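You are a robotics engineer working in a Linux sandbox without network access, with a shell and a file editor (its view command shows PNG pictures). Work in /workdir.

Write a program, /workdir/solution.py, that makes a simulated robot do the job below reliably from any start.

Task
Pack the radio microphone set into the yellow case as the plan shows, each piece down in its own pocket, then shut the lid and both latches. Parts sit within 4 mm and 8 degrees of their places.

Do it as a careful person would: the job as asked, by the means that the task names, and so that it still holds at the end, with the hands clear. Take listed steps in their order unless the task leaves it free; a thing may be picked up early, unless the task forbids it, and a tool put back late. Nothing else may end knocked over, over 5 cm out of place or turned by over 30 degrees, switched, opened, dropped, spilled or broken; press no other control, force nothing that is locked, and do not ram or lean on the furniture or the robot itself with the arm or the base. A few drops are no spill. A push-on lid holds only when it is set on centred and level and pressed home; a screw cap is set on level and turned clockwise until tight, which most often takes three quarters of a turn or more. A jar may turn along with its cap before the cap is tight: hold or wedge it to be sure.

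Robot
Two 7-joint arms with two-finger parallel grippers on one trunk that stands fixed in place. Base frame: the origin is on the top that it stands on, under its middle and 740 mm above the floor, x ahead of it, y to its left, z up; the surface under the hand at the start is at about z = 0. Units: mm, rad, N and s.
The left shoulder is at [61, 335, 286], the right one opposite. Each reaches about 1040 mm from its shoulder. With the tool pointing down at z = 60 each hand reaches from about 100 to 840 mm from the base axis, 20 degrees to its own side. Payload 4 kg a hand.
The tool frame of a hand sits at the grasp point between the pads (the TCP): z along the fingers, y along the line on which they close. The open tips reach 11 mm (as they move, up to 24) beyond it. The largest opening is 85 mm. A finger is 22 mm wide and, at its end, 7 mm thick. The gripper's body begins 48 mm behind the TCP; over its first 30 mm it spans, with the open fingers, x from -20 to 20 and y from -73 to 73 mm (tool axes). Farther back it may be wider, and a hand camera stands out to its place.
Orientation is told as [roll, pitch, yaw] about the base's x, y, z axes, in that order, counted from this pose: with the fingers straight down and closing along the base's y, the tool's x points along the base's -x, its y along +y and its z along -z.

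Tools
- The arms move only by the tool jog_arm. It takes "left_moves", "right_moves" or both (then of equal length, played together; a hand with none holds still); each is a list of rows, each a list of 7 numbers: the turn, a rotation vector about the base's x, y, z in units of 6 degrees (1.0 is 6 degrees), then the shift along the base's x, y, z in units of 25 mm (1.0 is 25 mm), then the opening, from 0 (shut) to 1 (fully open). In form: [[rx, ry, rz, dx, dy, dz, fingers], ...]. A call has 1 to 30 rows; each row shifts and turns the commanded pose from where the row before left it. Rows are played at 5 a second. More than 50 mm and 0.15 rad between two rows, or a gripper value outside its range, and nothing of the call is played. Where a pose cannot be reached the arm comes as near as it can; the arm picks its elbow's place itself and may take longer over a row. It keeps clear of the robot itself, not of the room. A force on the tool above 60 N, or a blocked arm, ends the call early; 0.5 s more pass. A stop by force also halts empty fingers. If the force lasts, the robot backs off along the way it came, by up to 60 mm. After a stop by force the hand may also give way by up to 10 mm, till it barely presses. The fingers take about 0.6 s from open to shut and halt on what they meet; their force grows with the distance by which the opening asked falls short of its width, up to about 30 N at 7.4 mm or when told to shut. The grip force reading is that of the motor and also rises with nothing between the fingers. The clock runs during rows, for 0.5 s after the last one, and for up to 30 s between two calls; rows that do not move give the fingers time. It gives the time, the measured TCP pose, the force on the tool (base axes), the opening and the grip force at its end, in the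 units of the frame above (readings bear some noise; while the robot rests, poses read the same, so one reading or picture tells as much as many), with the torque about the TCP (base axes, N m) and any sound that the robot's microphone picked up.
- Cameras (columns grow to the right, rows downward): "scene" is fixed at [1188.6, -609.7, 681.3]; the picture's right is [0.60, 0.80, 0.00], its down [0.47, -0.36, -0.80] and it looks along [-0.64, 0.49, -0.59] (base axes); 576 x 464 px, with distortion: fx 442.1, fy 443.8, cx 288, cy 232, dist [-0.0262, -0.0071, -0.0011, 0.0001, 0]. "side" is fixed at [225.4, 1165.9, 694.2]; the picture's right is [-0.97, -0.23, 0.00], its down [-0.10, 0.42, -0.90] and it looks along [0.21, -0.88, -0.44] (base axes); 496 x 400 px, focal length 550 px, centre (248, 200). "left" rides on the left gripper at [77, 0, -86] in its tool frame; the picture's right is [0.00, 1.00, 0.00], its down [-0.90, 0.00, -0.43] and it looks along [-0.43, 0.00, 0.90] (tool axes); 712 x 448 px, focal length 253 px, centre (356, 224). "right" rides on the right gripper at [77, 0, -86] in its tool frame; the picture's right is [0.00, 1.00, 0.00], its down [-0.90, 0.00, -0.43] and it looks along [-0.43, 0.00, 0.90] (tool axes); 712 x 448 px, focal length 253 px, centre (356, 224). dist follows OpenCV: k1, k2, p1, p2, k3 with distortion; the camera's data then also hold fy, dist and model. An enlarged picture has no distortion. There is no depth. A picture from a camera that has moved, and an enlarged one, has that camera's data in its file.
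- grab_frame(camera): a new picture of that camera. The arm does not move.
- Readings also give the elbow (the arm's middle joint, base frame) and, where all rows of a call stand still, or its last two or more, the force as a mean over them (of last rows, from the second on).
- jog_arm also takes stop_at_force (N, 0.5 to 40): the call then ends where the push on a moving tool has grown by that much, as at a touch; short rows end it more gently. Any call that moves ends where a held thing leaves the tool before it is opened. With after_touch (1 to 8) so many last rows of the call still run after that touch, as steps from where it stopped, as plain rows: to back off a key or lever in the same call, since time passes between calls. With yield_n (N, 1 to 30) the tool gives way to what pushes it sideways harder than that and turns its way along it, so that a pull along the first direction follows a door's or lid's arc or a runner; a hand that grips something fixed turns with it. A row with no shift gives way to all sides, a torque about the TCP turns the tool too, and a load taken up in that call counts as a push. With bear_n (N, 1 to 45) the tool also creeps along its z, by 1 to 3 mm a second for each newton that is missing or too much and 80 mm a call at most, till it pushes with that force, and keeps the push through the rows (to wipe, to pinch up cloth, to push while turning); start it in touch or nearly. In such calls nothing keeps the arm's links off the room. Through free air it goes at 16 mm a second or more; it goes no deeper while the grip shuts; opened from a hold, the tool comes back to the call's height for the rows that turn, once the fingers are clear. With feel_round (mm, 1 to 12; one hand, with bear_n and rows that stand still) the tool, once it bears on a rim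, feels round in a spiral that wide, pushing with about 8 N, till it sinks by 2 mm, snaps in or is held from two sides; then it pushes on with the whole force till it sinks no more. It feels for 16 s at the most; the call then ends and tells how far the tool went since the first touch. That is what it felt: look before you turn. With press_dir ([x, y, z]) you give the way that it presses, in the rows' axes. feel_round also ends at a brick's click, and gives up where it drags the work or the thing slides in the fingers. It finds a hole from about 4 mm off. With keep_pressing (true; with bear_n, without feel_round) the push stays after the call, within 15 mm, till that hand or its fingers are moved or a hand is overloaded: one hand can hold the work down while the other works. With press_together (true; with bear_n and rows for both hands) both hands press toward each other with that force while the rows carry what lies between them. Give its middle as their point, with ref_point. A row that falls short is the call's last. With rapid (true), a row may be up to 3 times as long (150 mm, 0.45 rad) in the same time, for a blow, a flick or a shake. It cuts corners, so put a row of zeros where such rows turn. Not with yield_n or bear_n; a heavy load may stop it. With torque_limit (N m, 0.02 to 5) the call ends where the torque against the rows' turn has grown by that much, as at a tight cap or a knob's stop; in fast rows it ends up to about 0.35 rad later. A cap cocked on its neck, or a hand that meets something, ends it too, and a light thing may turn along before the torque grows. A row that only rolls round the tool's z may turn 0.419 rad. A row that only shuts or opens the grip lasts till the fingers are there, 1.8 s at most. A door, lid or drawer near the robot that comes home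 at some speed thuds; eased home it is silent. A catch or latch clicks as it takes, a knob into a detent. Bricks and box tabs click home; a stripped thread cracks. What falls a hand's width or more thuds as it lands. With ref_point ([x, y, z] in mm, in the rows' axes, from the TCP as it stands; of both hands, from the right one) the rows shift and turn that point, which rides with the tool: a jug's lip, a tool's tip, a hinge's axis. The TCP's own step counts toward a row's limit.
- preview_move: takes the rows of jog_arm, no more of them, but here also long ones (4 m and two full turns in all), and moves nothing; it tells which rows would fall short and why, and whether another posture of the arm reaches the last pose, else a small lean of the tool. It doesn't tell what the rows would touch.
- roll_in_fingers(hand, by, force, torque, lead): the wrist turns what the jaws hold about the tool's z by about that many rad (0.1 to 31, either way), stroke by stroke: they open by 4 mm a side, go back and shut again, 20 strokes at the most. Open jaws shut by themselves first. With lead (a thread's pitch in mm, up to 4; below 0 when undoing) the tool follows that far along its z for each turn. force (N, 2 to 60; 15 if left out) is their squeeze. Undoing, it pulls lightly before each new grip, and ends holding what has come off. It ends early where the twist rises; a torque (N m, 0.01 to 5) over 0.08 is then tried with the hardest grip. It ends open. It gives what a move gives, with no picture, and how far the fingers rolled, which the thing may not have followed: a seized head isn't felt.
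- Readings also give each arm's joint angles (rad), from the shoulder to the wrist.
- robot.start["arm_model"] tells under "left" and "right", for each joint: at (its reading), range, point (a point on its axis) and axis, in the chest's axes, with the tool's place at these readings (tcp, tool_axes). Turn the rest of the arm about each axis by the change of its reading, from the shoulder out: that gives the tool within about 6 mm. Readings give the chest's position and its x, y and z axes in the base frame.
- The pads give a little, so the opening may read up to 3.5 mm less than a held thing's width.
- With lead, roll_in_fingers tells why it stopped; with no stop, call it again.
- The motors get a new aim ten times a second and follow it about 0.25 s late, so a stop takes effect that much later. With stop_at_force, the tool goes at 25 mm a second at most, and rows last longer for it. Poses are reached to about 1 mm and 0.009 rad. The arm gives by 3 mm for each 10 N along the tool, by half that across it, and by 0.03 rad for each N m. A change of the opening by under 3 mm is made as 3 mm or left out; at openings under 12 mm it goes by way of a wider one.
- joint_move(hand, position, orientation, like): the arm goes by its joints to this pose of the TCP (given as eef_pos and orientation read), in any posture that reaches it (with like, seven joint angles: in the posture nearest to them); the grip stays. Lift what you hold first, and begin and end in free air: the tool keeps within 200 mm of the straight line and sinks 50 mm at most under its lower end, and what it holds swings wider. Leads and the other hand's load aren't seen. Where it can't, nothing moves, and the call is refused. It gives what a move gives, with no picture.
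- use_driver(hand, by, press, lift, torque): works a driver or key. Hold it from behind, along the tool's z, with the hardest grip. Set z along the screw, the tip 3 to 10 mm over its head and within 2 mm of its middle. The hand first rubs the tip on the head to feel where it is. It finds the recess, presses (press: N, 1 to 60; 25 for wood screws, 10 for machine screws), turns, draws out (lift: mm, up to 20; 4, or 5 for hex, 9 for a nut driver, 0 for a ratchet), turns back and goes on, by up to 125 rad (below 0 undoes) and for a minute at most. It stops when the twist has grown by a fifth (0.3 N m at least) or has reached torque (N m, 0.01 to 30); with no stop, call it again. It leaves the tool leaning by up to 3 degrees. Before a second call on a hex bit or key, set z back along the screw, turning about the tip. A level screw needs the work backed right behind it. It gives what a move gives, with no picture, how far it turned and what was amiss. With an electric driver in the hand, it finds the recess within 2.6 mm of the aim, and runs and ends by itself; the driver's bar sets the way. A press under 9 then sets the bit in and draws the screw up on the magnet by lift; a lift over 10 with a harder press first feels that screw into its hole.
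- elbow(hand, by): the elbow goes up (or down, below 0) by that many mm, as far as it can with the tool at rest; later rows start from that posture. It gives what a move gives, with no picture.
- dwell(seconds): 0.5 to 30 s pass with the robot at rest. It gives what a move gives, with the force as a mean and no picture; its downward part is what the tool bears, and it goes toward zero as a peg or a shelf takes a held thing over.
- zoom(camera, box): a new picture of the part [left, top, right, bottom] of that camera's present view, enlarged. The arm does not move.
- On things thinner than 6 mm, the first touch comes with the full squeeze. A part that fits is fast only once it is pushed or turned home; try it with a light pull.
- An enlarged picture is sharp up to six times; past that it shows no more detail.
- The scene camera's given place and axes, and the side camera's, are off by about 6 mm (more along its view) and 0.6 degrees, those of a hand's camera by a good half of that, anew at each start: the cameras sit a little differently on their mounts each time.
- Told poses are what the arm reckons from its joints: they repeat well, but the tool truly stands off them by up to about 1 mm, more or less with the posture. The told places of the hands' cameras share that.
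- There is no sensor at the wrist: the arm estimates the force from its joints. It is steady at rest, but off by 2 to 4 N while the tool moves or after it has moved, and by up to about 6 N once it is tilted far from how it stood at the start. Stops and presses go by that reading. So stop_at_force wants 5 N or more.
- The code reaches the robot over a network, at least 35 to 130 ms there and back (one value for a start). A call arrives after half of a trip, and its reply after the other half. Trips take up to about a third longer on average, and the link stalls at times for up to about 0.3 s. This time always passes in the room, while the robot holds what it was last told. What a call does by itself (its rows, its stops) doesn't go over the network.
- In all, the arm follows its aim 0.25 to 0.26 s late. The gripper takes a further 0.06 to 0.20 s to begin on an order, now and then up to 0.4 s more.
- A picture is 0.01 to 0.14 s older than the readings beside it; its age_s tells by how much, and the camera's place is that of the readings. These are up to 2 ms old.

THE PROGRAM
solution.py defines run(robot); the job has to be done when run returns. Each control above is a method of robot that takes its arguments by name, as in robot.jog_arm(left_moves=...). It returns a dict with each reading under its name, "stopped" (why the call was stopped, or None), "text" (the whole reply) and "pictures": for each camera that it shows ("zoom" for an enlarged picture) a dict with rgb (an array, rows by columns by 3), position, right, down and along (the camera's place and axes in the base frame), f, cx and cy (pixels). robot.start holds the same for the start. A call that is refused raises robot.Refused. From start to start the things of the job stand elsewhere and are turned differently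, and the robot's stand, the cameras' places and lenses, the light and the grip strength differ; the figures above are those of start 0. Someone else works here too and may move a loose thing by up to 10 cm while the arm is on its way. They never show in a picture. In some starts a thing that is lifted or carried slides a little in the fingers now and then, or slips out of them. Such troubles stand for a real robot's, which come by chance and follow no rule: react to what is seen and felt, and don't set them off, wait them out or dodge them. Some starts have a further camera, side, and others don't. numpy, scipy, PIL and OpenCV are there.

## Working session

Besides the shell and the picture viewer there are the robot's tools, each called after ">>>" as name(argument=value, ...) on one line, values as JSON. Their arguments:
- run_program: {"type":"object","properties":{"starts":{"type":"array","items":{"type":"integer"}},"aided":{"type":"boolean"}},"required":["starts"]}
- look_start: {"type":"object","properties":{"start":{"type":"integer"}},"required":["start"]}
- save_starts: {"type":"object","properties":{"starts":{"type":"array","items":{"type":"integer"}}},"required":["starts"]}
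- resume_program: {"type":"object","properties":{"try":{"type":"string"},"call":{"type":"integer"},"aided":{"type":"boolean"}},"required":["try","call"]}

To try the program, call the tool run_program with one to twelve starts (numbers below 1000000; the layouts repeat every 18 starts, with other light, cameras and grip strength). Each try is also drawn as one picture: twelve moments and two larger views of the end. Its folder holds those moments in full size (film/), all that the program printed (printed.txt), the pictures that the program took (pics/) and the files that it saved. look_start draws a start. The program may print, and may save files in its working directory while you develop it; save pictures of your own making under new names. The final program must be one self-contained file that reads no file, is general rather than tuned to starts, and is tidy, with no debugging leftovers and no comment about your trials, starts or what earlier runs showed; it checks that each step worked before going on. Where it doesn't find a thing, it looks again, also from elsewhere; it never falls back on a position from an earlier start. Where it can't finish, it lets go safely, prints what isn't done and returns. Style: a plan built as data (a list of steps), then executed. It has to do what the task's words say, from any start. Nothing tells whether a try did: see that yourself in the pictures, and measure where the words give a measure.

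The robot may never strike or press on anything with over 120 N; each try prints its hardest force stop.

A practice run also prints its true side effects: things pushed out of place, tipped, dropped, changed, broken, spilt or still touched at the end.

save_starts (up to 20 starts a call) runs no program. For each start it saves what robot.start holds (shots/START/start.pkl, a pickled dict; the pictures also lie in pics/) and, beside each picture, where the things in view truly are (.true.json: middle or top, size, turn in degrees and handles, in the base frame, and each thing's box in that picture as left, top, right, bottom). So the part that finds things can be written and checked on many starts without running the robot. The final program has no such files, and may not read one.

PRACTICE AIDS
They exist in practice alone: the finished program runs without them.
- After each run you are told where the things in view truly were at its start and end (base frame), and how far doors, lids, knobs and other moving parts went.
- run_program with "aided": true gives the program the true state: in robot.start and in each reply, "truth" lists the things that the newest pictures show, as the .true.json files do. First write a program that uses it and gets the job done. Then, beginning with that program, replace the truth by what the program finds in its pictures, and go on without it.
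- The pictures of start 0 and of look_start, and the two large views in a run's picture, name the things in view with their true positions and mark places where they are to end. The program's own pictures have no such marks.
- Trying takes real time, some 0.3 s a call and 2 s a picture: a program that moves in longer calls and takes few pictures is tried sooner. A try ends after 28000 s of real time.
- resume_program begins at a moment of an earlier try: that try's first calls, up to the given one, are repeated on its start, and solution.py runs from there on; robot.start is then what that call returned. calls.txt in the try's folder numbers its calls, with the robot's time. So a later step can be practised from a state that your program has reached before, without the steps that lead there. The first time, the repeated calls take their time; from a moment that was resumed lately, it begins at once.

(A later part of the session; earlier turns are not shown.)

```bash
cd /workdir && cat dev/base.py dev/kin0.py dev/tools.py dev/mont.py
```

```text
import numpy as np, pickle, time, os
from scipy.spatial.transform import Rotation as Rot
R0=np.diag([-1.,1.,-1.])
def rz(a): return Rot.from_rotvec([0,0,a]).as_matrix()
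def ry(a): return Rot.from_rotvec([0,a,0]).as_matrix()
def rx(a): return Rot.from_rotvec([a,0,0]).as_matrix()
def ori2R(o): return Rot.from_euler('xyz',o).as_matrix()@R0
def R2ori(R): return Rot.from_matrix(R@R0).as_euler('xyz')
def tool(yaw,pitch=0.): return rz(np.radians(yaw))@ry(np.radians(pitch))@R0
class B:
    def __init__(s,robot):
        s.r=robot; s.last=dict(robot.start); s.op={'left':1.,'right':1.}; s.pics=[]; s.cmd={h:s.pose(h) for h in('left','right')}
    def upd(s,d):
        s.last.update(d); return d
    def pose(s,h): return np.array(s.last[h+'_eef_pos'],float),ori2R(s.last[h+'_orientation'])
    def move(s,h,p,R=None,op=None,step=45,**kw):
        p0,Ra=s.cmd[h]
        if R is None: R=Ra
        if op is not None: s.op[h]=op
        d=np.array(p,float)-p0; w=Rot.from_matrix(R@Ra.T).as_rotvec()
        n=int(max(1,np.ceil(np.linalg.norm(d)/step),np.ceil(np.linalg.norm(w)/0.14)))
        rows=[list(map(float,list(w/n/np.radians(6))+list(d/n/25)+[s.op[h]]))]*n
        while rows:
            r=s.upd(s.r.jog_arm(**{h+'_moves':rows[:30]},**kw)); rows=rows[30:]
            if r['stopped']: print('STOP',r['stopped']); break
        p1,R1=s.pose(h); s.cmd[h]=(p1,R1) if r['stopped'] else (np.array(p,float),R)
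        print('move',h,np.round(p,1),'err',(p1-p).round(1),np.degrees(Rot.from_matrix(R1@R.T).as_rotvec()).round(2),'F',s.last[h+'_contact_force'],'t',s.last['time_s'])
        return r
    def grab(s,c,box=None,tag=''):
        r=s.r.grab_frame(camera=c) if box is None else s.r.zoom(camera=c,box=box)
        p=dict(list(r['pictures'].values())[0]); p['cam']=c; p['tag']=tag; p['box']=box
        if c in('left','right'): p['tcp'],p['R']=s.pose(c); p['opening']=s.last[c+'_opening']
        p['truth']=r.get('truth')
        s.pics.append(p); return r
    def save(s): pickle.dump(s.pics,open('pics.pkl','wb'))
    def zoom(s,h,tag,X,z):
        p,R=s.pose(h); d=R.T@(np.array(X,float)-p)-[77,0,-86]
        u=np.array([d[1],d@[-.903,0,-.43]])/(d@[-.43,0,.903])*253+[356,224]; w=np.array([356,224])/z
        u=np.clip(u,w,[712,448]-w); s.grab(h,[float(x) for x in np.r_[u-w,u+w]],tag)
def skew(a): return np.array([[0,-a[2],a[1]],[a[2],0,-a[0]],[-a[1],a[0],0.]])
class Kin:
    def __init__(s,start,h):
        m=start['arm_model'][h]; c=np.array(start['chest position']); s.h=h
        s.at=np.array(m['at']); s.rng=np.array(m['range']); s.P=np.array(m['point'])+c
        s.A=np.array(m['axis']); s.A/=np.linalg.norm(s.A,axis=1)[:,None]
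        s.tcp=np.array(m['tcp'])+c; s.R=np.array(m['tool_axes']).T
        s.K=[skew(a) for a in s.A]; s.K2=[k@k for k in s.K]
    def fk(s,q):
        R=np.eye(3); t=np.zeros(3); P=np.zeros((7,3)); A=np.zeros((7,3))
        for i in range(7):
            P[i]=R@s.P[i]+t; A[i]=R@s.A[i]
            d=q[i]-s.at[i]; Ri=np.eye(3)+np.sin(d)*s.K[i]+(1-np.cos(d))*s.K2[i]
            t=R@(s.P[i]-Ri@s.P[i])+t; R=R@Ri
        return R@s.tcp+t,R@s.R,P,A
    def ik(s,p,R,q,ref=None,n=60):
        q=np.array(q,float)
        for it in range(n):
            x,Rx,P,A=s.fk(q)
            e=np.r_[(p-x)/300,Rot.from_matrix(R@Rx.T).as_rotvec()]
            J=np.r_[np.cross(A,x-P).T/300,A.T]
            Ji=J.T@np.linalg.inv(J@J.T+1e-3*np.eye(6))
            dq=Ji@e
            if ref is not None and it<n-10: dq+=(np.eye(7)-Ji@J)@(0.3*np.array([0,0,1,0,1,0,0])*(ref-q))
            q+=dq*min(1,0.4/max(1e-9,np.abs(dq).max()))
            q[::2]=(q[::2]+np.pi)%(2*np.pi)-np.pi
        return q,np.linalg.norm(e)
def jmove(b,h,p,R):
    k=Kin(b.r.start,h); p=np.array(p,float)
    az=np.arctan2(p[1]-k.P[1][1],p[0]-k.P[1][0]); sg=-1 if h=='left' else 1
    q0=np.array([sg*az,0.5,0,1.4,0,1.2,0])
    q,e=k.ik(p,R,q0,q0)
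    try:
        r=b.upd(b.r.joint_move(hand=h,position=list(map(float,p)),orientation=list(map(float,R2ori(R))),like=list(map(float,np.clip(q,k.rng[:,0],k.rng[:,1])))))
        p1,R1=b.pose(h); b.cmd[h]=(p,R)
        print('jmove',h,np.round(p,1),'err',(p1-p).round(1),np.degrees(Rot.from_matrix(R1@R.T).as_rotvec()).round(2),'q',b.last[h+'_joint angles'],'t',b.last['time_s'],r['stopped'])
    except b.r.Refused as ex: print('REFUSED',ex)
import sys,pickle,cv2,numpy as np,json,glob
sys.path.insert(0,'/workdir/dev')
from base import *
from mont import mont
def proj(p,X):
    d=np.asarray(X,float)-p['position']; z=d@p['along']; x=(d@p['right'])/z; y=(d@p['down'])/z
    if p.get('dist') is not None:
        k1,k2,p1,p2,k3=p['dist']; r2=x*x+y*y; s=1+k1*r2+k2*r2*r2+k3*r2**3
        x,y=x*s+2*p1*x*y+p2*(r2+2*x*x),y*s+p1*(r2+2*y*y)+2*p2*x*y
    return np.stack([x*p['f']+p['cx'],y*p.get('fy',p['f'])+p['cy']],-1)
def ray(p,u):
    d=p['right']*(u[0]-p['cx'])/p['f']+p['down']*(u[1]-p['cy'])/p['f']+p['along']; return d/np.linalg.norm(d)
def tri(obs):
    A=np.zeros((3,3)); b=np.zeros(3)
    for p,u in obs:
        d=ray(p,u); M=np.eye(3)-np.outer(d,d); A+=M; b+=M@p['position']
    X=np.linalg.solve(A,b); return X,[np.round(proj(p,X)-u,1) for p,u in obs]
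def onz(p,u,z):
    d=ray(p,u); return p['position']+d*(z-p['position'][2])/d[2]
def ortho(ps,C,Rc,z,x0,x1,y0,y1,s):
    X,Y=np.meshgrid(x0+np.arange(int((x1-x0)*s))/s,y1-np.arange(int((y1-y0)*s))/s)
    W=np.stack([X,Y,np.full_like(X,z)],-1)@Rc.T+C
    out=np.zeros(X.shape+(3,),np.uint8)
    for p in ps:
        u=proj(p,W).astype(np.float32)-0.5; h,w=p['rgb'].shape[:2]
        ok=(u[...,0]>0)&(u[...,1]>0)&(u[...,0]<w-1)&(u[...,1]<h-1)&((W-p['position'])@p['along']>0)
        out[ok]=cv2.remap(p['rgb'],u[...,0],u[...,1],cv2.INTER_LINEAR)[ok]
    return out
def corr(p,m):
    q=dict(p); Rc=np.array([p['right'],p['down'],p['along']]).T
    R=Rc@Rot.from_rotvec(np.asarray(m[3:])/300).as_matrix()
    q['position']=p['position']+Rc@m[:3]; q['right'],q['down'],q['along']=R.T; return q
def boxl(lo,hi):
    L=[]
    for a in range(3):
        for i in(0,1):
            for j in(0,1):
                p=np.zeros((2,3)); p[:,a]=lo[a],hi[a]; p[:,(a+1)%3]=(lo,hi)[i][(a+1)%3]; p[:,(a+2)%3]=(lo,hi)[j][(a+2)%3]; L.append(p)
    return np.array(L)
def draw(p,L,im=None,col=(255,0,255)):
    im=p['rgb'].copy() if im is None else im
    for l in L:
        W=np.linspace(l[0],l[1],12); W=W[(W-p['position'])@p['along']>5]
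        if len(W)>1: cv2.polylines(im,[np.clip((proj(p,W)-0.5)*16,-1e6,1e6).astype(np.int32)],False,col,1,cv2.LINE_AA,4)
    return im
import sys,pickle,cv2,numpy as np
def mont(ims,out,cols=2,scale=1.,labels=None):
    h=max(i.shape[0] for i in ims); w=max(i.shape[1] for i in ims)
    rows=-(-len(ims)//cols); M=np.zeros((rows*h,cols*w,3),np.uint8)
    for k,i in enumerate(ims):
        i=np.ascontiguousarray(i).copy()
        if i.ndim==2: i=np.dstack([i]*3)
        if labels: cv2.putText(i,str(labels[k]),(5,18),0,0.6,(255,255,0),2)
        M[k//cols*h:k//cols*h+i.shape[0],k%cols*w:k%cols*w+i.shape[1]]=i
    if scale!=1: M=cv2.resize(M,None,fx=scale,fy=scale,interpolation=cv2.INTER_AREA)
    cv2.imwrite(out,M[:,:,::-1])
if __name__=='__main__':
    P=pickle.load(open(sys.argv[1]+'/pics.pkl','rb')); idx=eval(sys.argv[2])
    mont([P[i]['rgb'] for i in idx],'out/m.png',int(sys.argv[3]) if len(sys.argv)>3 else 2,float(sys.argv[4]) if len(sys.argv)>4 else 1,[f"{i} {P[i].get('tag')}" for i in idx])
```

```bash
cd /workdir && cat dev/m2.py; cat out/summ.txt | head -80
```

```text
from tools import *
from scipy.optimize import least_squares
from scipy.ndimage import map_coordinates, gaussian_filter
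P=pickle.load(open('runs/004_start4/pics.pkl','rb'))
def px(x0,x1,y0,y1): return [(x0+x1)/4-175-1.5,135-(y0+y1)/4+5,(x1-x0)/2,(y1-y0)/2]
names='rec ada p1 p2 c1 c2 rh rb bh bb'.split()
rects=np.array([px(60,346,84,173),px(372,518,87,164),px(69,191,211,262),px(225,347,211,262),px(399,477,211,256),px(532,610,211,256),px(67,175,290,391),px(175,480,306,371),px(538,646,394,495),px(232,538,412,481)])
circ=np.array([px(549,639,80,170)[:3],px(548,638,291,381)[:3],px(75,165,404,494)[:3]])
def model(rects,circ,z):
    X=[];N=[]
    for k,(x,y,w,h) in enumerate(rects):
        for n in((1,0),(-1,0),(0,1),(0,-1)):
            if (names[k],n) in(('rh',(1,0)),('rb',(-1,0)),('bh',(-1,0)),('bb',(1,0))): continue
            m=int(RECT0[k][3 if n[0] else 2]/5)
            for t in np.linspace(-.4,.4,m):
                X.append([x+n[0]*w/2+abs(n[1])*t*w,y+n[1]*h/2+abs(n[0])*t*h,z]);N.append([*n,0])
    for x,y,d in circ:
        for a in np.linspace(0,2*np.pi,24,endpoint=False):
            X.append([x+d/2*np.cos(a),y+d/2*np.sin(a),z]);N.append([np.cos(a),np.sin(a),0])
    return np.array(X),np.array(N,float)
RECT0=rects.copy()
def corr(p,m):
    q=dict(p); Rc=np.array([p['right'],p['down'],p['along']]).T
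    R=Rc@Rot.from_rotvec(m[3:]/300).as_matrix()
    q['position']=p['position']+Rc@m[:3]; q['right'],q['down'],q['along']=R.T; return q
def unpack(v): return v[:6],np.r_[v[6:8],0],rz(v[8]/200),v[9],v[10:50].reshape(10,4),v[50:59].reshape(3,3)
use=[0,1,2,3,4,5,6,7,8,9,10,11,12,13,14,15,19,20,21,22,23,24,25,26,16,27,30,31,33]
for p in P: p['L']=gaussian_filter(np.log(p['rgb'].astype(float).mean(-1)+10),0.7)
v=np.r_[np.zeros(6),391,-94,np.radians(134)*200,45,rects.ravel(),circ.ravel()]; v[0]=5
v0=v.copy(); dv=np.zeros((40,6))
if __name__=='__main__':
  for it,rng in enumerate([5,4,3,3,2,1.5,1.5,1.2,1.2]):
    m,C,Rc,z,r,c=unpack(v); X,N=model(r,c,z); W=X@Rc.T+C; Nw=N@Rc.T; obs=[]
    for i in (use if it>2 else [1,9,20]):
        p=corr(P[i],m); s=np.arange(-rng-1,rng+1.01,0.1)
        u=proj(p,W[:,None]+Nw[:,None]*s[None,:,None])-0.5
        ok=(u>1).all((1,2))&(u<[710,446]).all((1,2))
        L=map_coordinates(P[i]['L'],[u[...,1],u[...,0]],order=1)
        d=p['position']-W; wall=-(d*Nw).sum(1)/d[:,2]
        g=gaussian_filter(L,(0,3),order=(0,1))*10*np.sign(wall)[:,None]; g[:,:10]=g[:,-10:]=0
        k=g.argmax(1); ok&=(g.max(1)>0.06)&(k>10)&(k<len(s)-11)&((wall>0.12)|(wall<-0.02))
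        obs.append((i,ok,u[np.arange(len(k)),k][ok]+0.5,wall[ok]))
    def res(vv,det=False):
        if it<3: vv=np.r_[vv,v[10:]]
        m,C,Rc,z,r,c=unpack(vv); X,N=model(r,c,z); W=X@Rc.T+C; Nw=N@Rc.T; out=[]
        for i,ok,u,w in obs:
            p=corr(P[i],m); d=np.c_[(u-[p['cx'],p['cy']])/p['f'],np.ones(len(u))]@np.array([p['right'],p['down'],p['along']])
            Q=p['position']+d*((z-p['position'][2])/d[:,2])[:,None]
            out.append(((Q-W[ok])*Nw[ok]).sum(1))
        if det: return out
        return np.concatenate(out+[(vv[6:9]-v0[6:9])*10,vv[:6]*0.02,(vv[10:]-v0[10:])*0.05])
    s=least_squares(res,v[:10] if it<3 else v,loss="soft_l1",f_scale=0.3*rng); v[:len(s.x)]=s.x
    print(it,v[:10].round(2),np.median(abs(s.fun)),len(s.fun))
  for o,r in zip(obs,res(v,True)): print(o[0],len(r),np.median(abs(r)).round(2) if len(r) else '',np.median(r[o[3]>0]).round(2),np.median(r[o[3]<0]).round(2),end=' | ')
  print()
  m,C,Rc,z,r,c=unpack(v)
  for n,x in zip(names,r): print(n,x.round(1))
  print(c.round(1)); np.save('out/v4.npy',v)
===== 0 cams ['scene', 'right', 'left', 'side'] L [535.2, 94.0, 258.4] R [360.9, -284.6, 350.5] [1188.6 -609.7  681.3] [0.1, -0.0, 285.7]
   blue belt pack [654.0, -235.0, 33.0] [58.0, 22.0, 66.0] 28.0  rel [-258. -123.]
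   blue vocal microphone [309.0, 256.0, 19.0] [202.0, 48.0, 42.0] 135.0  rel [ 341. -143.]
   lapel tin [161.0, -148.0, 26.0] [42.0, 42.0, 52.0] 93.0  rel [108. 218.]
   mains adapter [127.0, 70.0, 28.0] [70.0, 36.0, 56.0] 66.0  rel [302. 114.]
   packing plan [452.0, -555.0, 133.0] [420.0, 193.0, 265.0] 135.0  rel [-392.  230.]
   radio receiver [580.0, -452.0, 32.0] [140.0, 42.0, 64.0] 132.0  rel [-387.   66.]
   red belt pack [420.0, 153.0, 33.0] [58.0, 22.0, 66.0] 131.0  rel [ 192. -170.]
   red vocal microphone [748.0, -190.0, 19.0] [202.0, 48.0, 42.0] -42.0  rel [-279. -226.]
   spare cell [286.0, 151.0, 29.0] [36.0, 20.0, 58.0] 6.0  rel [271. -62.]
   spare cell [858.0, -301.0, 29.0] [36.0, 20.0, 58.0] 42.0  rel [-434. -247.]
   windshield [234.0, 108.0, 30.0] [42.0, 42.0, 60.0] 117.0  rel [268.   6.]
   windshield [531.0, -335.0, 30.0] [42.0, 42.0, 60.0] -28.0  rel [-264.   35.]
   yellow case [400.0, -103.0, 31.0] [330.0, 250.0, 62.0] 127.0  rel [0. 0.]
   yellow case left latch [595.0, -82.0, 23.0]   70.0 rel [-101. -168.]
   yellow case lid [254.0, -213.0, 183.0]   100.0 rel [  0. 183.]
   yellow case right latch [476.0, 78.0, 23.0]   70.0 rel [  99. -170.]
===== 1 cams ['scene', 'right', 'left', 'side'] L [540.0, 60.1, 316.9] R [518.9, -383.6, 283.6] [1167.  -275.5  856.2] [0.0, -0.1, 285.9]
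   blue belt pack [629.0, -288.0, 33.0] [58.0, 22.0, 66.0] -89.0  rel [-221.  -30.]
   blue vocal microphone [353.0, 205.0, 19.0] [202.0, 48.0, 42.0] 136.0  rel [ 330. -155.]
   lapel tin [175.0, 194.0, 26.0] [42.0, 42.0, 52.0] 147.0  rel [441. -15.]
   mains adapter [240.0, 15.0, 28.0] [70.0, 36.0, 56.0] -59.0  rel [265.  56.]
   packing plan [433.0, -571.0, 133.0] [420.0, 193.0, 265.0] 137.0  rel [-300.  305.]
   radio receiver [541.0, -444.0, 32.0] [140.0, 42.0, 64.0] -43.0  rel [-278.  140.]
   red belt pack [302.0, 86.0, 33.0] [58.0, 22.0, 66.0] 1.0  rel [276. -37.]
   red vocal microphone [808.0, -257.0, 19.0] [202.0, 48.0, 42.0] -40.0  rel [-318. -184.]
   spare cell [200.0, 117.0, 29.0] [36.0, 20.0, 58.0] -102.0  rel [367.  18.]
   spare cell [700.0, -467.0, 29.0] [36.0, 20.0, 58.0] 150.0  rel [-401.   37.]
   windshield [72.0, 93.0, 30.0] [42.0, 42.0, 60.0] 131.0  rel [435. 129.]
   windshield [730.0, -377.0, 30.0] [42.0, 42.0, 60.0] -80.0  rel [-354.  -45.]
   yellow case [459.0, -144.0, 31.0] [330.0, 250.0, 62.0] 132.0  rel [0. 0.]
   yellow case left latch [651.0, -104.0, 23.0]   70.0 rel [ -99. -169.]
   yellow case lid [324.0, -267.0, 183.0]   100.0 rel [ -1. 183.]
   yellow case right latch [516.0, 44.0, 23.0]   70.0 rel [ 102. -168.]
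===== 2 cams ['scene', 'right', 'left', 'side'] L [430.8, 160.8, 308.5] R [467.2, -277.6, 359.6] [1165.  -239.4  854.2] [0.2, 0.1, 285.6]
   blue belt pack [643.0, -301.0, 33.0] [58.0, 22.0, 66.0] 134.0  rel [-290.  -21.]
   blue vocal microphone [314.0, 251.0, 19.0] [202.0, 48.0, 42.0] 132.0  rel [ 335. -168.]
   lapel tin [-3.0, 176.0, 26.0] [42.0, 42.0, 52.0] 136.0  rel [502. 112.]
   mains adapter [246.0, 64.0, 28.0] [70.0, 36.0, 56.0] -48.0  rel [248.  11.]
   packing plan [423.0, -542.0, 133.0] [420.0, 193.0, 265.0] 135.0  rel [-311.  304.]
   radio receiver [579.0, -425.0, 32.0] [140.0, 42.0, 64.0] 70.0  rel [-335.  111.]
   red belt pack [93.0, 108.0, 33.0] [58.0, 22.0, 66.0] 156.0  rel [386.  90.]
   red vocal microphone [742.0, -204.0, 19.0] [202.0, 48.0, 42.0] -47.0  rel [-289. -160.]
   spare cell [316.0, 128.0, 29.0] [36.0, 20.0, 58.0] -124.0  rel [245. -84.]
   spare cell [515.0, -378.0, 29.0] [36.0, 20.0, 58.0] 59.0  rel [-257.  124.]
   windshield [150.0, 212.0, 30.0] [42.0, 42.0, 60.0] 81.0  rel [421. -23.]
   windshield [656.0, -221.0, 30.0] [42.0, 42.0, 60.0] 107.0  rel [-242.  -86.]
   yellow case [426.0, -107.0, 31.0] [330.0, 250.0, 62.0] 134.0  rel [0. 0.]
   yellow case left latch [617.0, -61.0, 23.0]   70.0 rel [-100. -169.]
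   yellow case lid [295.0, -235.0, 183.0]   100.0 rel [ -1. 183.]
   yellow case right latch [477.0, 82.0, 23.0]   70.0 rel [ 101. -168.]
===== 3 cams ['scene', 'right', 'left', 'side'] L [535.8, 89.4, 269.3] R [559.1, -378.4, 253.6] [1861.7 -488.8 1062.9] [-0.1, -0.1, 285.7]
   blue belt pack [585.0, -221.0, 33.0] [58.0, 22.0, 66.0] 81.0  rel [-220.  -47.]
   blue vocal microphone [318.0, 241.0, 19.0] [202.0, 48.0, 42.0] 129.0  rel [ 296. -185.]
   lapel tin [249.0, 125.0, 26.0] [42.0, 42.0, 52.0] 95.0  rel [262. -54.]
   mains adapter [136.0, -113.0, 28.0] [70.0, 36.0, 56.0] 99.0  rel [174. 194.]
   packing plan [442.0, -516.0, 133.0] [420.0, 193.0, 265.0] 134.0  rel [-327.  262.]
   radio receiver [759.0, -381.0, 32.0] [140.0, 42.0, 64.0] -180.0  rel [-456.  -57.]
   red belt pack [187.0, 76.0, 33.0] [58.0, 22.0, 66.0] -73.0  rel [272.  24.]
   red vocal microphone [760.0, -207.0, 19.0] [202.0, 48.0, 42.0] -44.0  rel [-334. -181.]
   spare cell [152.0, 263.0, 29.0] [36.0, 20.0, 58.0] -71.0  rel [429. -83.]
   spare cell [525.0, -293.0, 29.0] [36.0, 20.0, 58.0] 94.0  rel [-228.   46.]
   windshield [127.0, 127.0, 30.0] [42.0, 42.0, 60.0] 5.0  rel [350.  30.]
   windshield [686.0, -263.0, 30.0] [42.0, 42.0, 60.0] 28.0  rel [-321.  -89.]
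   yellow case [396.0, -99.0, 31.0] [330.0, 250.0, 62.0] 135.0  rel [0. 0.]
   yellow case left latch [586.0, -50.0, 23.0]   70.0 rel [-100. -169.]
   yellow case lid [267.0, -228.0, 183.0]   100.0 rel [ -0. 182.]
   yellow case right latch [445.0, 91.0, 23.0]   70.0 rel [ 100. -169.]
===== 4 cams ['scene', 'right', 'left', 'side'] L [360.8, 106.2, 351.7] R [487.9, -240.1, 311.0] [1.2058e+03 5.0000e-01 9.6750e+02] [-0.0, -0.1, 285.9]
   blue belt pack [736.0, -270.0, 33.0] [58.0, 22.0, 66.0] 108.0  rel [-366. -126.]
   blue vocal microphone [323.0, 233.0, 19.0] [202.0, 48.0, 42.0] 132.0  rel [ 282. -178.]
   lapel tin [146.0, -9.0, 26.0] [42.0, 42.0, 52.0] 7.0  rel [231. 117.]
   mains adapter [-40.0, 157.0, 28.0] [70.0, 36.0, 56.0] -146.0  rel [480. 136.]
   packing plan [442.0, -584.0, 133.0] [420.0, 193.0, 265.0] 137.0  rel [-388.  304.]
   radio receiver [643.0, -338.0, 32.0] [140.0, 42.0, 64.0] 126.0  rel [-351.  -12.]
   red belt pack [234.0, 83.0, 33.0] [58.0, 22.0, 66.0] 49.0  rel [236. -10.]
   red vocal microphone [761.0, -183.0, 19.0] [202.0, 48.0, 42.0] -45.0  rel [-321. -204.]
   spare cell [100.0, 135.0, 29.0] [36.0, 20.0, 58.0] 142.0  rel [367.  50.]
   spare cell [636.0, -83.0, 29.0] [36.0, 20.0, 58.0] -63.0  rel [-162. -184.]
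   windshield [176.0, 164.0, 30.0] [42.0, 42.0, 60.0] -52.0  rel [335. -25.]
```

View /workdir/start0/pics/000_scene.png

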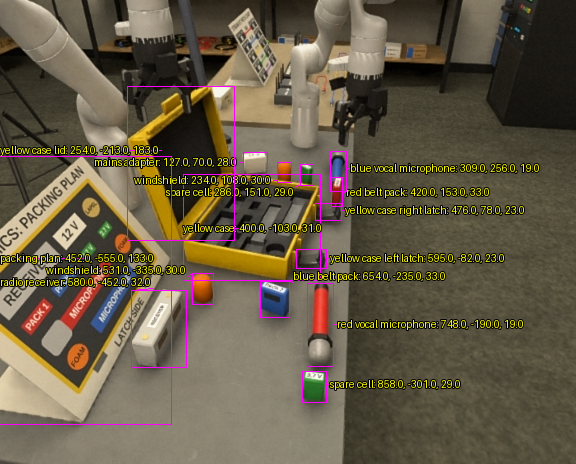

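```bash
cd /workdir && python3 dev/mont.py runs/005_start4 "range(0,12)" 3 0.75; python3 -c "
import pickle
for r in ['004','005','006']:
    P=pickle.load(open(f'runs/{r}_start4/pics.pkl','rb'))
    print(r,[(i,p['tag'],p['cam'][0],'z' if p['box'] else '') for i,p in enumerate(P)])
print({k:(type(v) if k in('rgb','truth') else v) for k,v in P[0].items()})
"; cat shots/0/pics/*scene.true.json | head -c 2500
```

```text
004 [(0, 'A', 'l', ''), (1, 'A', 'l', 'z'), (2, 'A', 'l', 'z'), (3, 'A', 'l', 'z'), (4, 'A', 'l', 'z'), (5, 'A', 'l', 'z'), (6, 'A', 'l', 'z'), (7, 'A', 'l', 'z'), (8, 'B', 'l', ''), (9, 'B', 'l', 'z'), (10, 'B', 'l', 'z'), (11, 'B', 'l', 'z'), (12, 'B', 'l', 'z'), (13, 'B', 'l', 'z'), (14, 'B', 'l', 'z'), (15, 'B', 'l', 'z'), (16, 'lid', 'l', ''), (17, 'lid', 'l', 'z'), (18, 'lid', 'l', 'z'), (19, 'C', 'l', ''), (20, 'C', 'l', 'z'), (21, 'C', 'l', 'z'), (22, 'C', 'l', 'z'), (23, 'C', 'l', 'z'), (24, 'C', 'l', 'z'), (25, 'C', 'l', 'z'), (26, 'C', 'l', 'z'), (27, 'latch', 'l', ''), (28, 'latch', 'l', 'z'), (29, 'latch', 'l', 'z'), (30, 'lidside', 'l', ''), (31, 'lidside', 'l', 'z'), (32, 'lidside', 'l', 'z'), (33, 'post', 'l', ''), (34, 'post', 'l', '')]
005 [(0, 'grip', 'r', 'z'), (1, 'blue vocal microphone hover', 'l', 'z'), (2, 'blue vocal microphone gripped', 'l', 'z'), (3, 'blue vocal microphone over', 'l', 'z'), (4, 'blue vocal microphone placed', 'l', 'z'), (5, 'red belt pack hover', 'l', 'z'), (6, 'red belt pack gripped', 'l', 'z'), (7, 'red belt pack over', 'l', 'z'), (8, 'red belt pack placed', 'l', 'z'), (9, 'windshield hover', 'l', 'z'), (10, 'windshield gripped', 'l', 'z'), (11, 'windshield over', 'l', 'z'), (12, 'windshield placed', 'l', 'z'), (13, 'lapel tin hover', 'l', 'z'), (14, 'lapel tin gripped', 'l', 'z'), (15, 'lapel tin over', 'l',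 'z'), (16, 'lapel tin placed', 'l', 'z'), (17, 'spare cell hover', 'l', 'z'), (18, 'spare cell gripped', 'l', 'z'), (19, 'spare cell over', 'l', 'z'), (20, 'spare cell placed', 'l', 'z'), (21, 'red vocal microphone hover', 'r', 'z'), (22, 'red vocal microphone gripped', 'r', 'z'), (23, 'red vocal microphone over', 'r', 'z'), (24, 'red vocal microphone placed', 'r', 'z'), (25, 'radio receiver hover', 'r', 'z'), (26, 'radio receiver gripped', 'r', 'z'), (27, 'radio receiver over', 'r', 'z'), (28, 'radio receiver placed', 'r', 'z'), (29, 'blue belt pack hover', 'r', 'z'), (30, 'blue belt pack gripped', 'r', 'z'), (31, 'blue belt pack over', 'r', 'z'), (32, 'blue belt pack placed', 'r', 'z'), (33, 'spare cell hover', 'r', 'z'), (34, 'spare cell gripped', 'r', 'z'), (35, 'spare cell over', 'r', 'z'), (36, 'spare cell placed', 'r', 'z'), (37, 'grip', 'l', 'z'), (38, 'end', 'r', '')]
006 [(0, 'mic', 'l', 'z'), (1, 'pack', 'l', 'z'), (2, 'foam', 'l', 'z'), (3, 'cell', 'l', 'z'), (4, 'tin', 'l', 'z'), (5, 'mic', 'l', 'z'), (6, 'pack', 'l', 'z'), (7, 'foam', 'l', 'z'), (8, 'cell', 'l', 'z'), (9, 'tin', 'l', 'z'), (10, 'ada', 'l', 'z'), (11, 'ada', 'l', 'z'), (12, 'pack', 'l', 'z'), (13, 'foam', 'l', 'z'), (14, 'cell', 'l', 'z'), (15, 'tin', 'l', 'z'), (16, 'mic', 'l', 'z'), (17, 'pack', 'l', 'z'), (18, 'foam', 'l', 'z'), (19, 'ada', 'l', 'z'), (20, 'foam', 'l', 'z'), (21, 'cell', 'l', 'z'), (22, 'rec', 'l', 'z'), (23, 'mic', 'l', 'z'), (24, 'rec', 'l', 'z'), (25, 'rec', 'l', 'z'), (26, 'grip', 'r', 'z'), (27, 'grip', 'r', 'z'), (28, 'grip', 'r', 'z')]
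{'position': array([383.1,  94.7, 255.4]), 'right': array([-0.7179, -0.6961,  0.0033]), 'down': array([-0.6277,  0.6494,  0.4293]), 'along': array([-0.301 ,  0.3061, -0.9031]), 'f': 546.8, 'cx': 461.7, 'cy': 172.8, 'age_s': 0.022, 'rgb': <class 'numpy.ndarray'>, 'cam': 'left', 'tag': 'mic', 'box': [142.5539060441628, 144.0938741384441, 471.6961479686993, 351.1946106302873], 'tcp': array([329.8, 150.1, 170.1]), 'R': array([[ 6.95563326e-01, -7.18463356e-01, -1.43692863e-03],
       [-7.18464793e-01, -6.95561935e-01, -1.39112573e-03],
       [-1.08420217e-19,  1.99999867e-03, -9.99998000e-01]]), 'opening': 85.2, 'truth': <class 'NoneType'>}
{"time_s": 0.0, "things": [{"name": "yellow case", "centre": [400.0, -103.0, 31.0], "size": [330.0, 250.0, 62.0], "yaw": 127.0, "tilt": 0, "foot_top_z": [0.0, 62.0], "box": [183, 174, 320, 280]}, {"name": "radio receiver", "centre": [580.0, -452.0, 32.0], "size": [140.0, 42.0, 64.0], "yaw": 132.0, "tilt": 0, "foot_top_z": [0.0, 64.0], "box": [131, 290, 186, 367]}, {"name": "mains adapter", "centre": [127.0, 70.0, 28.0], "size": [70.0, 36.0, 56.0], "yaw": 66.0, "tilt": 0, "foot_top_z": [0.0, 56.0], "box": [243, 152, 267, 174]}, {"name": "lapel tin", "centre": [161.0, -148.0, 26.0], "size": [42.0, 42.0, 52.0], "yaw": 93.0, "tilt": 0, "foot_top_z": [0.0, 52.0]}, {"name": "red belt pack", "centre": [420.0, 153.0, 33.0], "size": [58.0, 22.0, 66.0], "yaw": 131.0, "tilt": 0, "foot_top_z": [0.0, 66.0], "box": [331, 177, 342, 206]}, {"name": "blue belt pack", "centre": [654.0, -235.0, 33.0], "size": [58.0, 22.0, 66.0], "yaw": 28.0, "tilt": 0, "foot_top_z": [0.0, 66.0], "box": [260, 281, 289, 317]}, {"name": "spare cell", "centre": [858.0, -301.0, 29.0], "size": [36.0, 20.0, 58.0], "yaw": 42.0, "tilt": 0, "foot_top_z": [0.0, 58.0], "box": [302, 371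, 326, 402]}, {"name": "spare cell", "centre": [286.0, 151.0, 29.0], "size": [36.0, 20.0, 58.0], "yaw": 6.0, "tilt": 0, "foot_top_z": [0.0, 58.0], "box": [300, 164, 313, 185]}, {"name": "windshield", "centre": [531.0, -335.0, 30.0], "size": [42.0, 42.0, 60.0], "yaw": -28.0, "tilt": 0, "foot_top_z": [0.0, 60.0], "box": [192, 273, 213, 304]}, {"name": "windshield", "centre": [234.0, 108.0, 30.0], "size": [42.0, 42.0, 60.0], "yaw": 117.0, "tilt": 0, "foot_top_z": [0.0, 60.0], "box": [277, 162, 291, 182]}, {"name": "red vocal microphone", "centre": [748.0, -190.0, 19.0], "size": [202.0, 48.0, 42.0], "yaw": -42.0, "tilt": 2, "foot_top_z": [-6.0, 43.0], "box": [307, 283, 333, 366]}, {"name": "blue vocal microphone", "centre": [309.0, 256.0, 19.0], "size": [202.0, 48.0, 42.0], "yaw": 135.0, "tilt": 2, "foot_top_z": [-6.0, 43.0], "box": [330, 151, 346, 191]}, {"name": "yellow case lid", "centre": [254.0, -213.0, 183.0], "handles": [[242.0, -221.0, 323.0]], "moves": "turns", "axis": [0.6, -0.8, 0.0], "pivot": [300.0, -178.0, 62.0], "now": 100.0, "shut_open": [0.0, 100.0], "box": [127, 86, 234, 240]}, {"name": "yellow case right latch", "centre": [476.0, 78.0, 23.0], "handles": [[494.0, 92.0, 21.0]], "moves": "turns", "axis": [-0.6, 0.8, 0.0], "pivot": [444.0, 54.0, 22.0], "now": 70.0, "shut_open": [0.0, 70.0], "box": [315, 203, 341
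```

View /workdir/out/m.png

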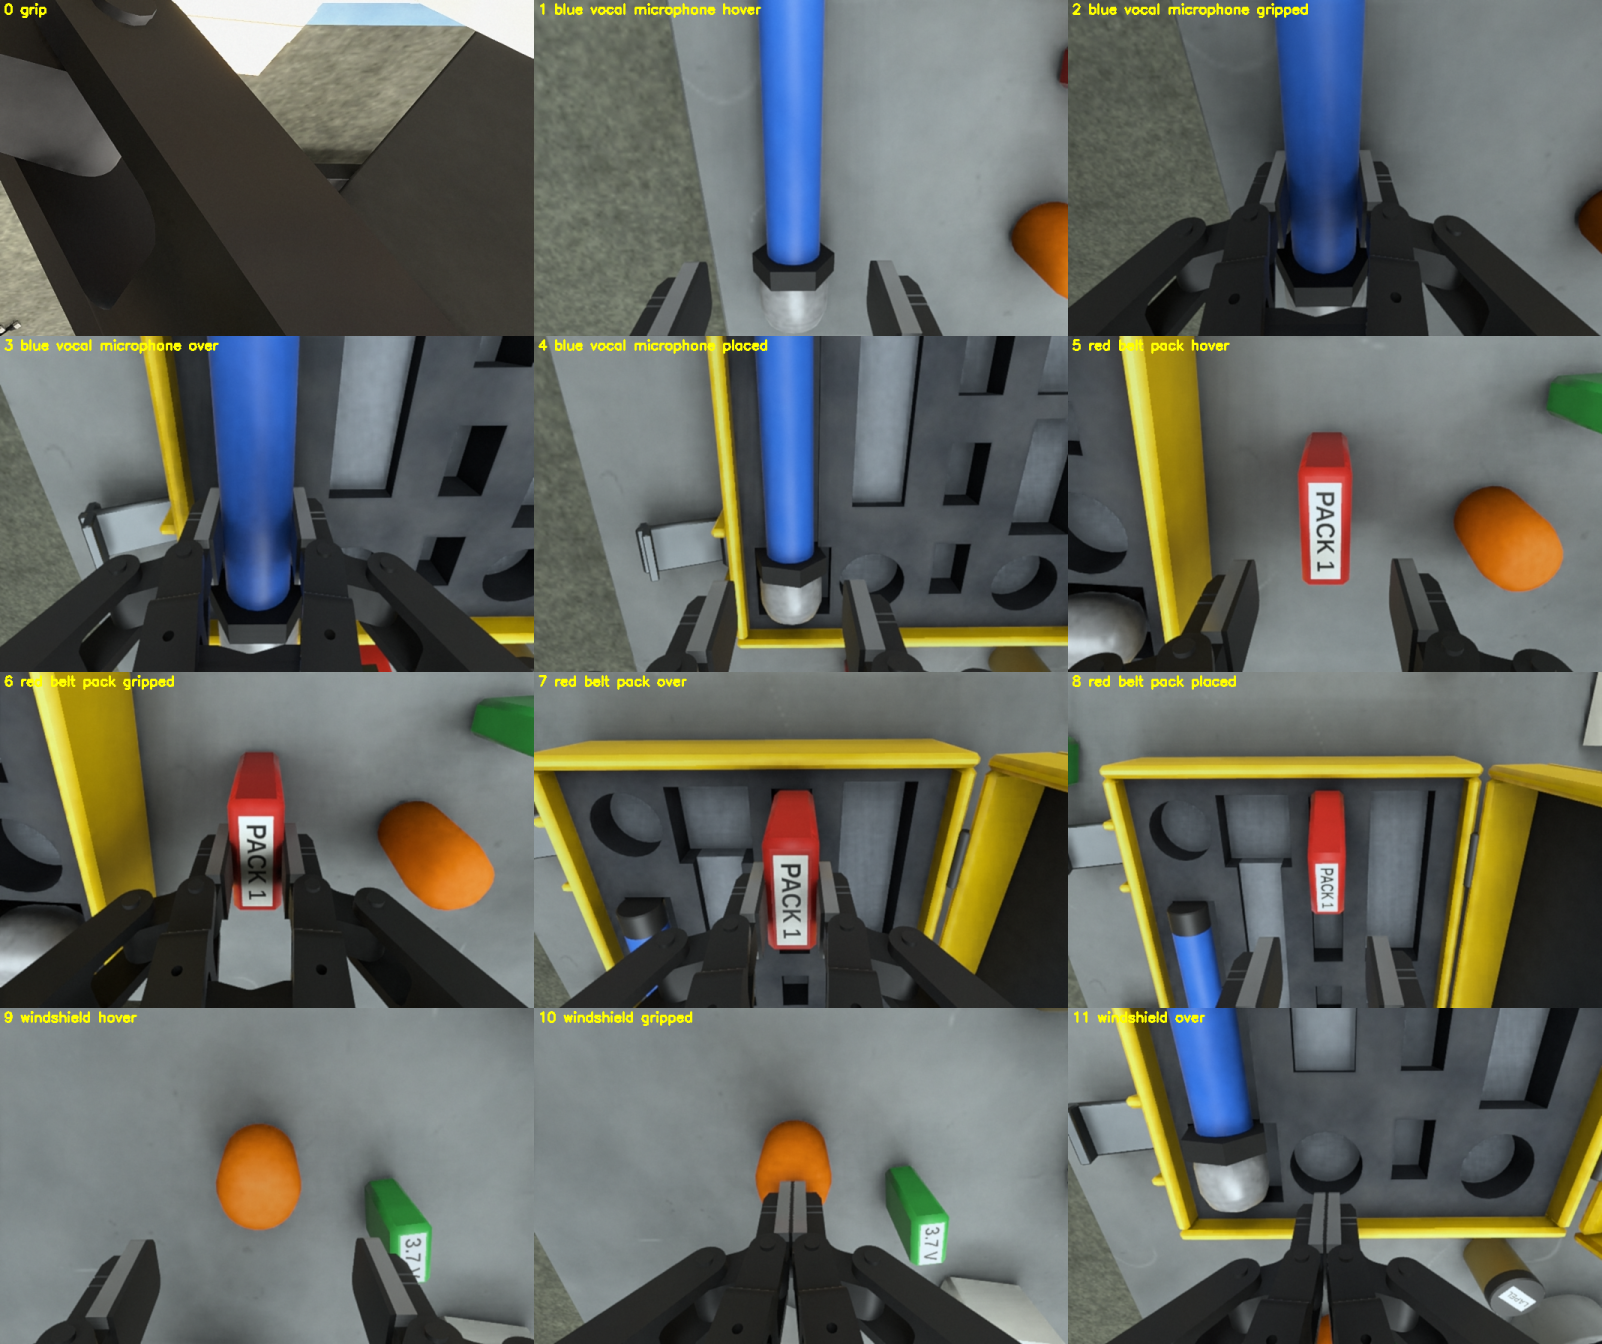

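```bash
cd /workdir && python3 dev/mont.py runs/005_start4 "[13,14,15,16,21,22,23,24,25,26,27,38]" 3 0.75; cp out/m.png out/m2.png; python3 dev/mont.py runs/004_start4 "[0,8,16,19,27,28,30,33,34]" 3 0.75
```

```text
(no output)
```

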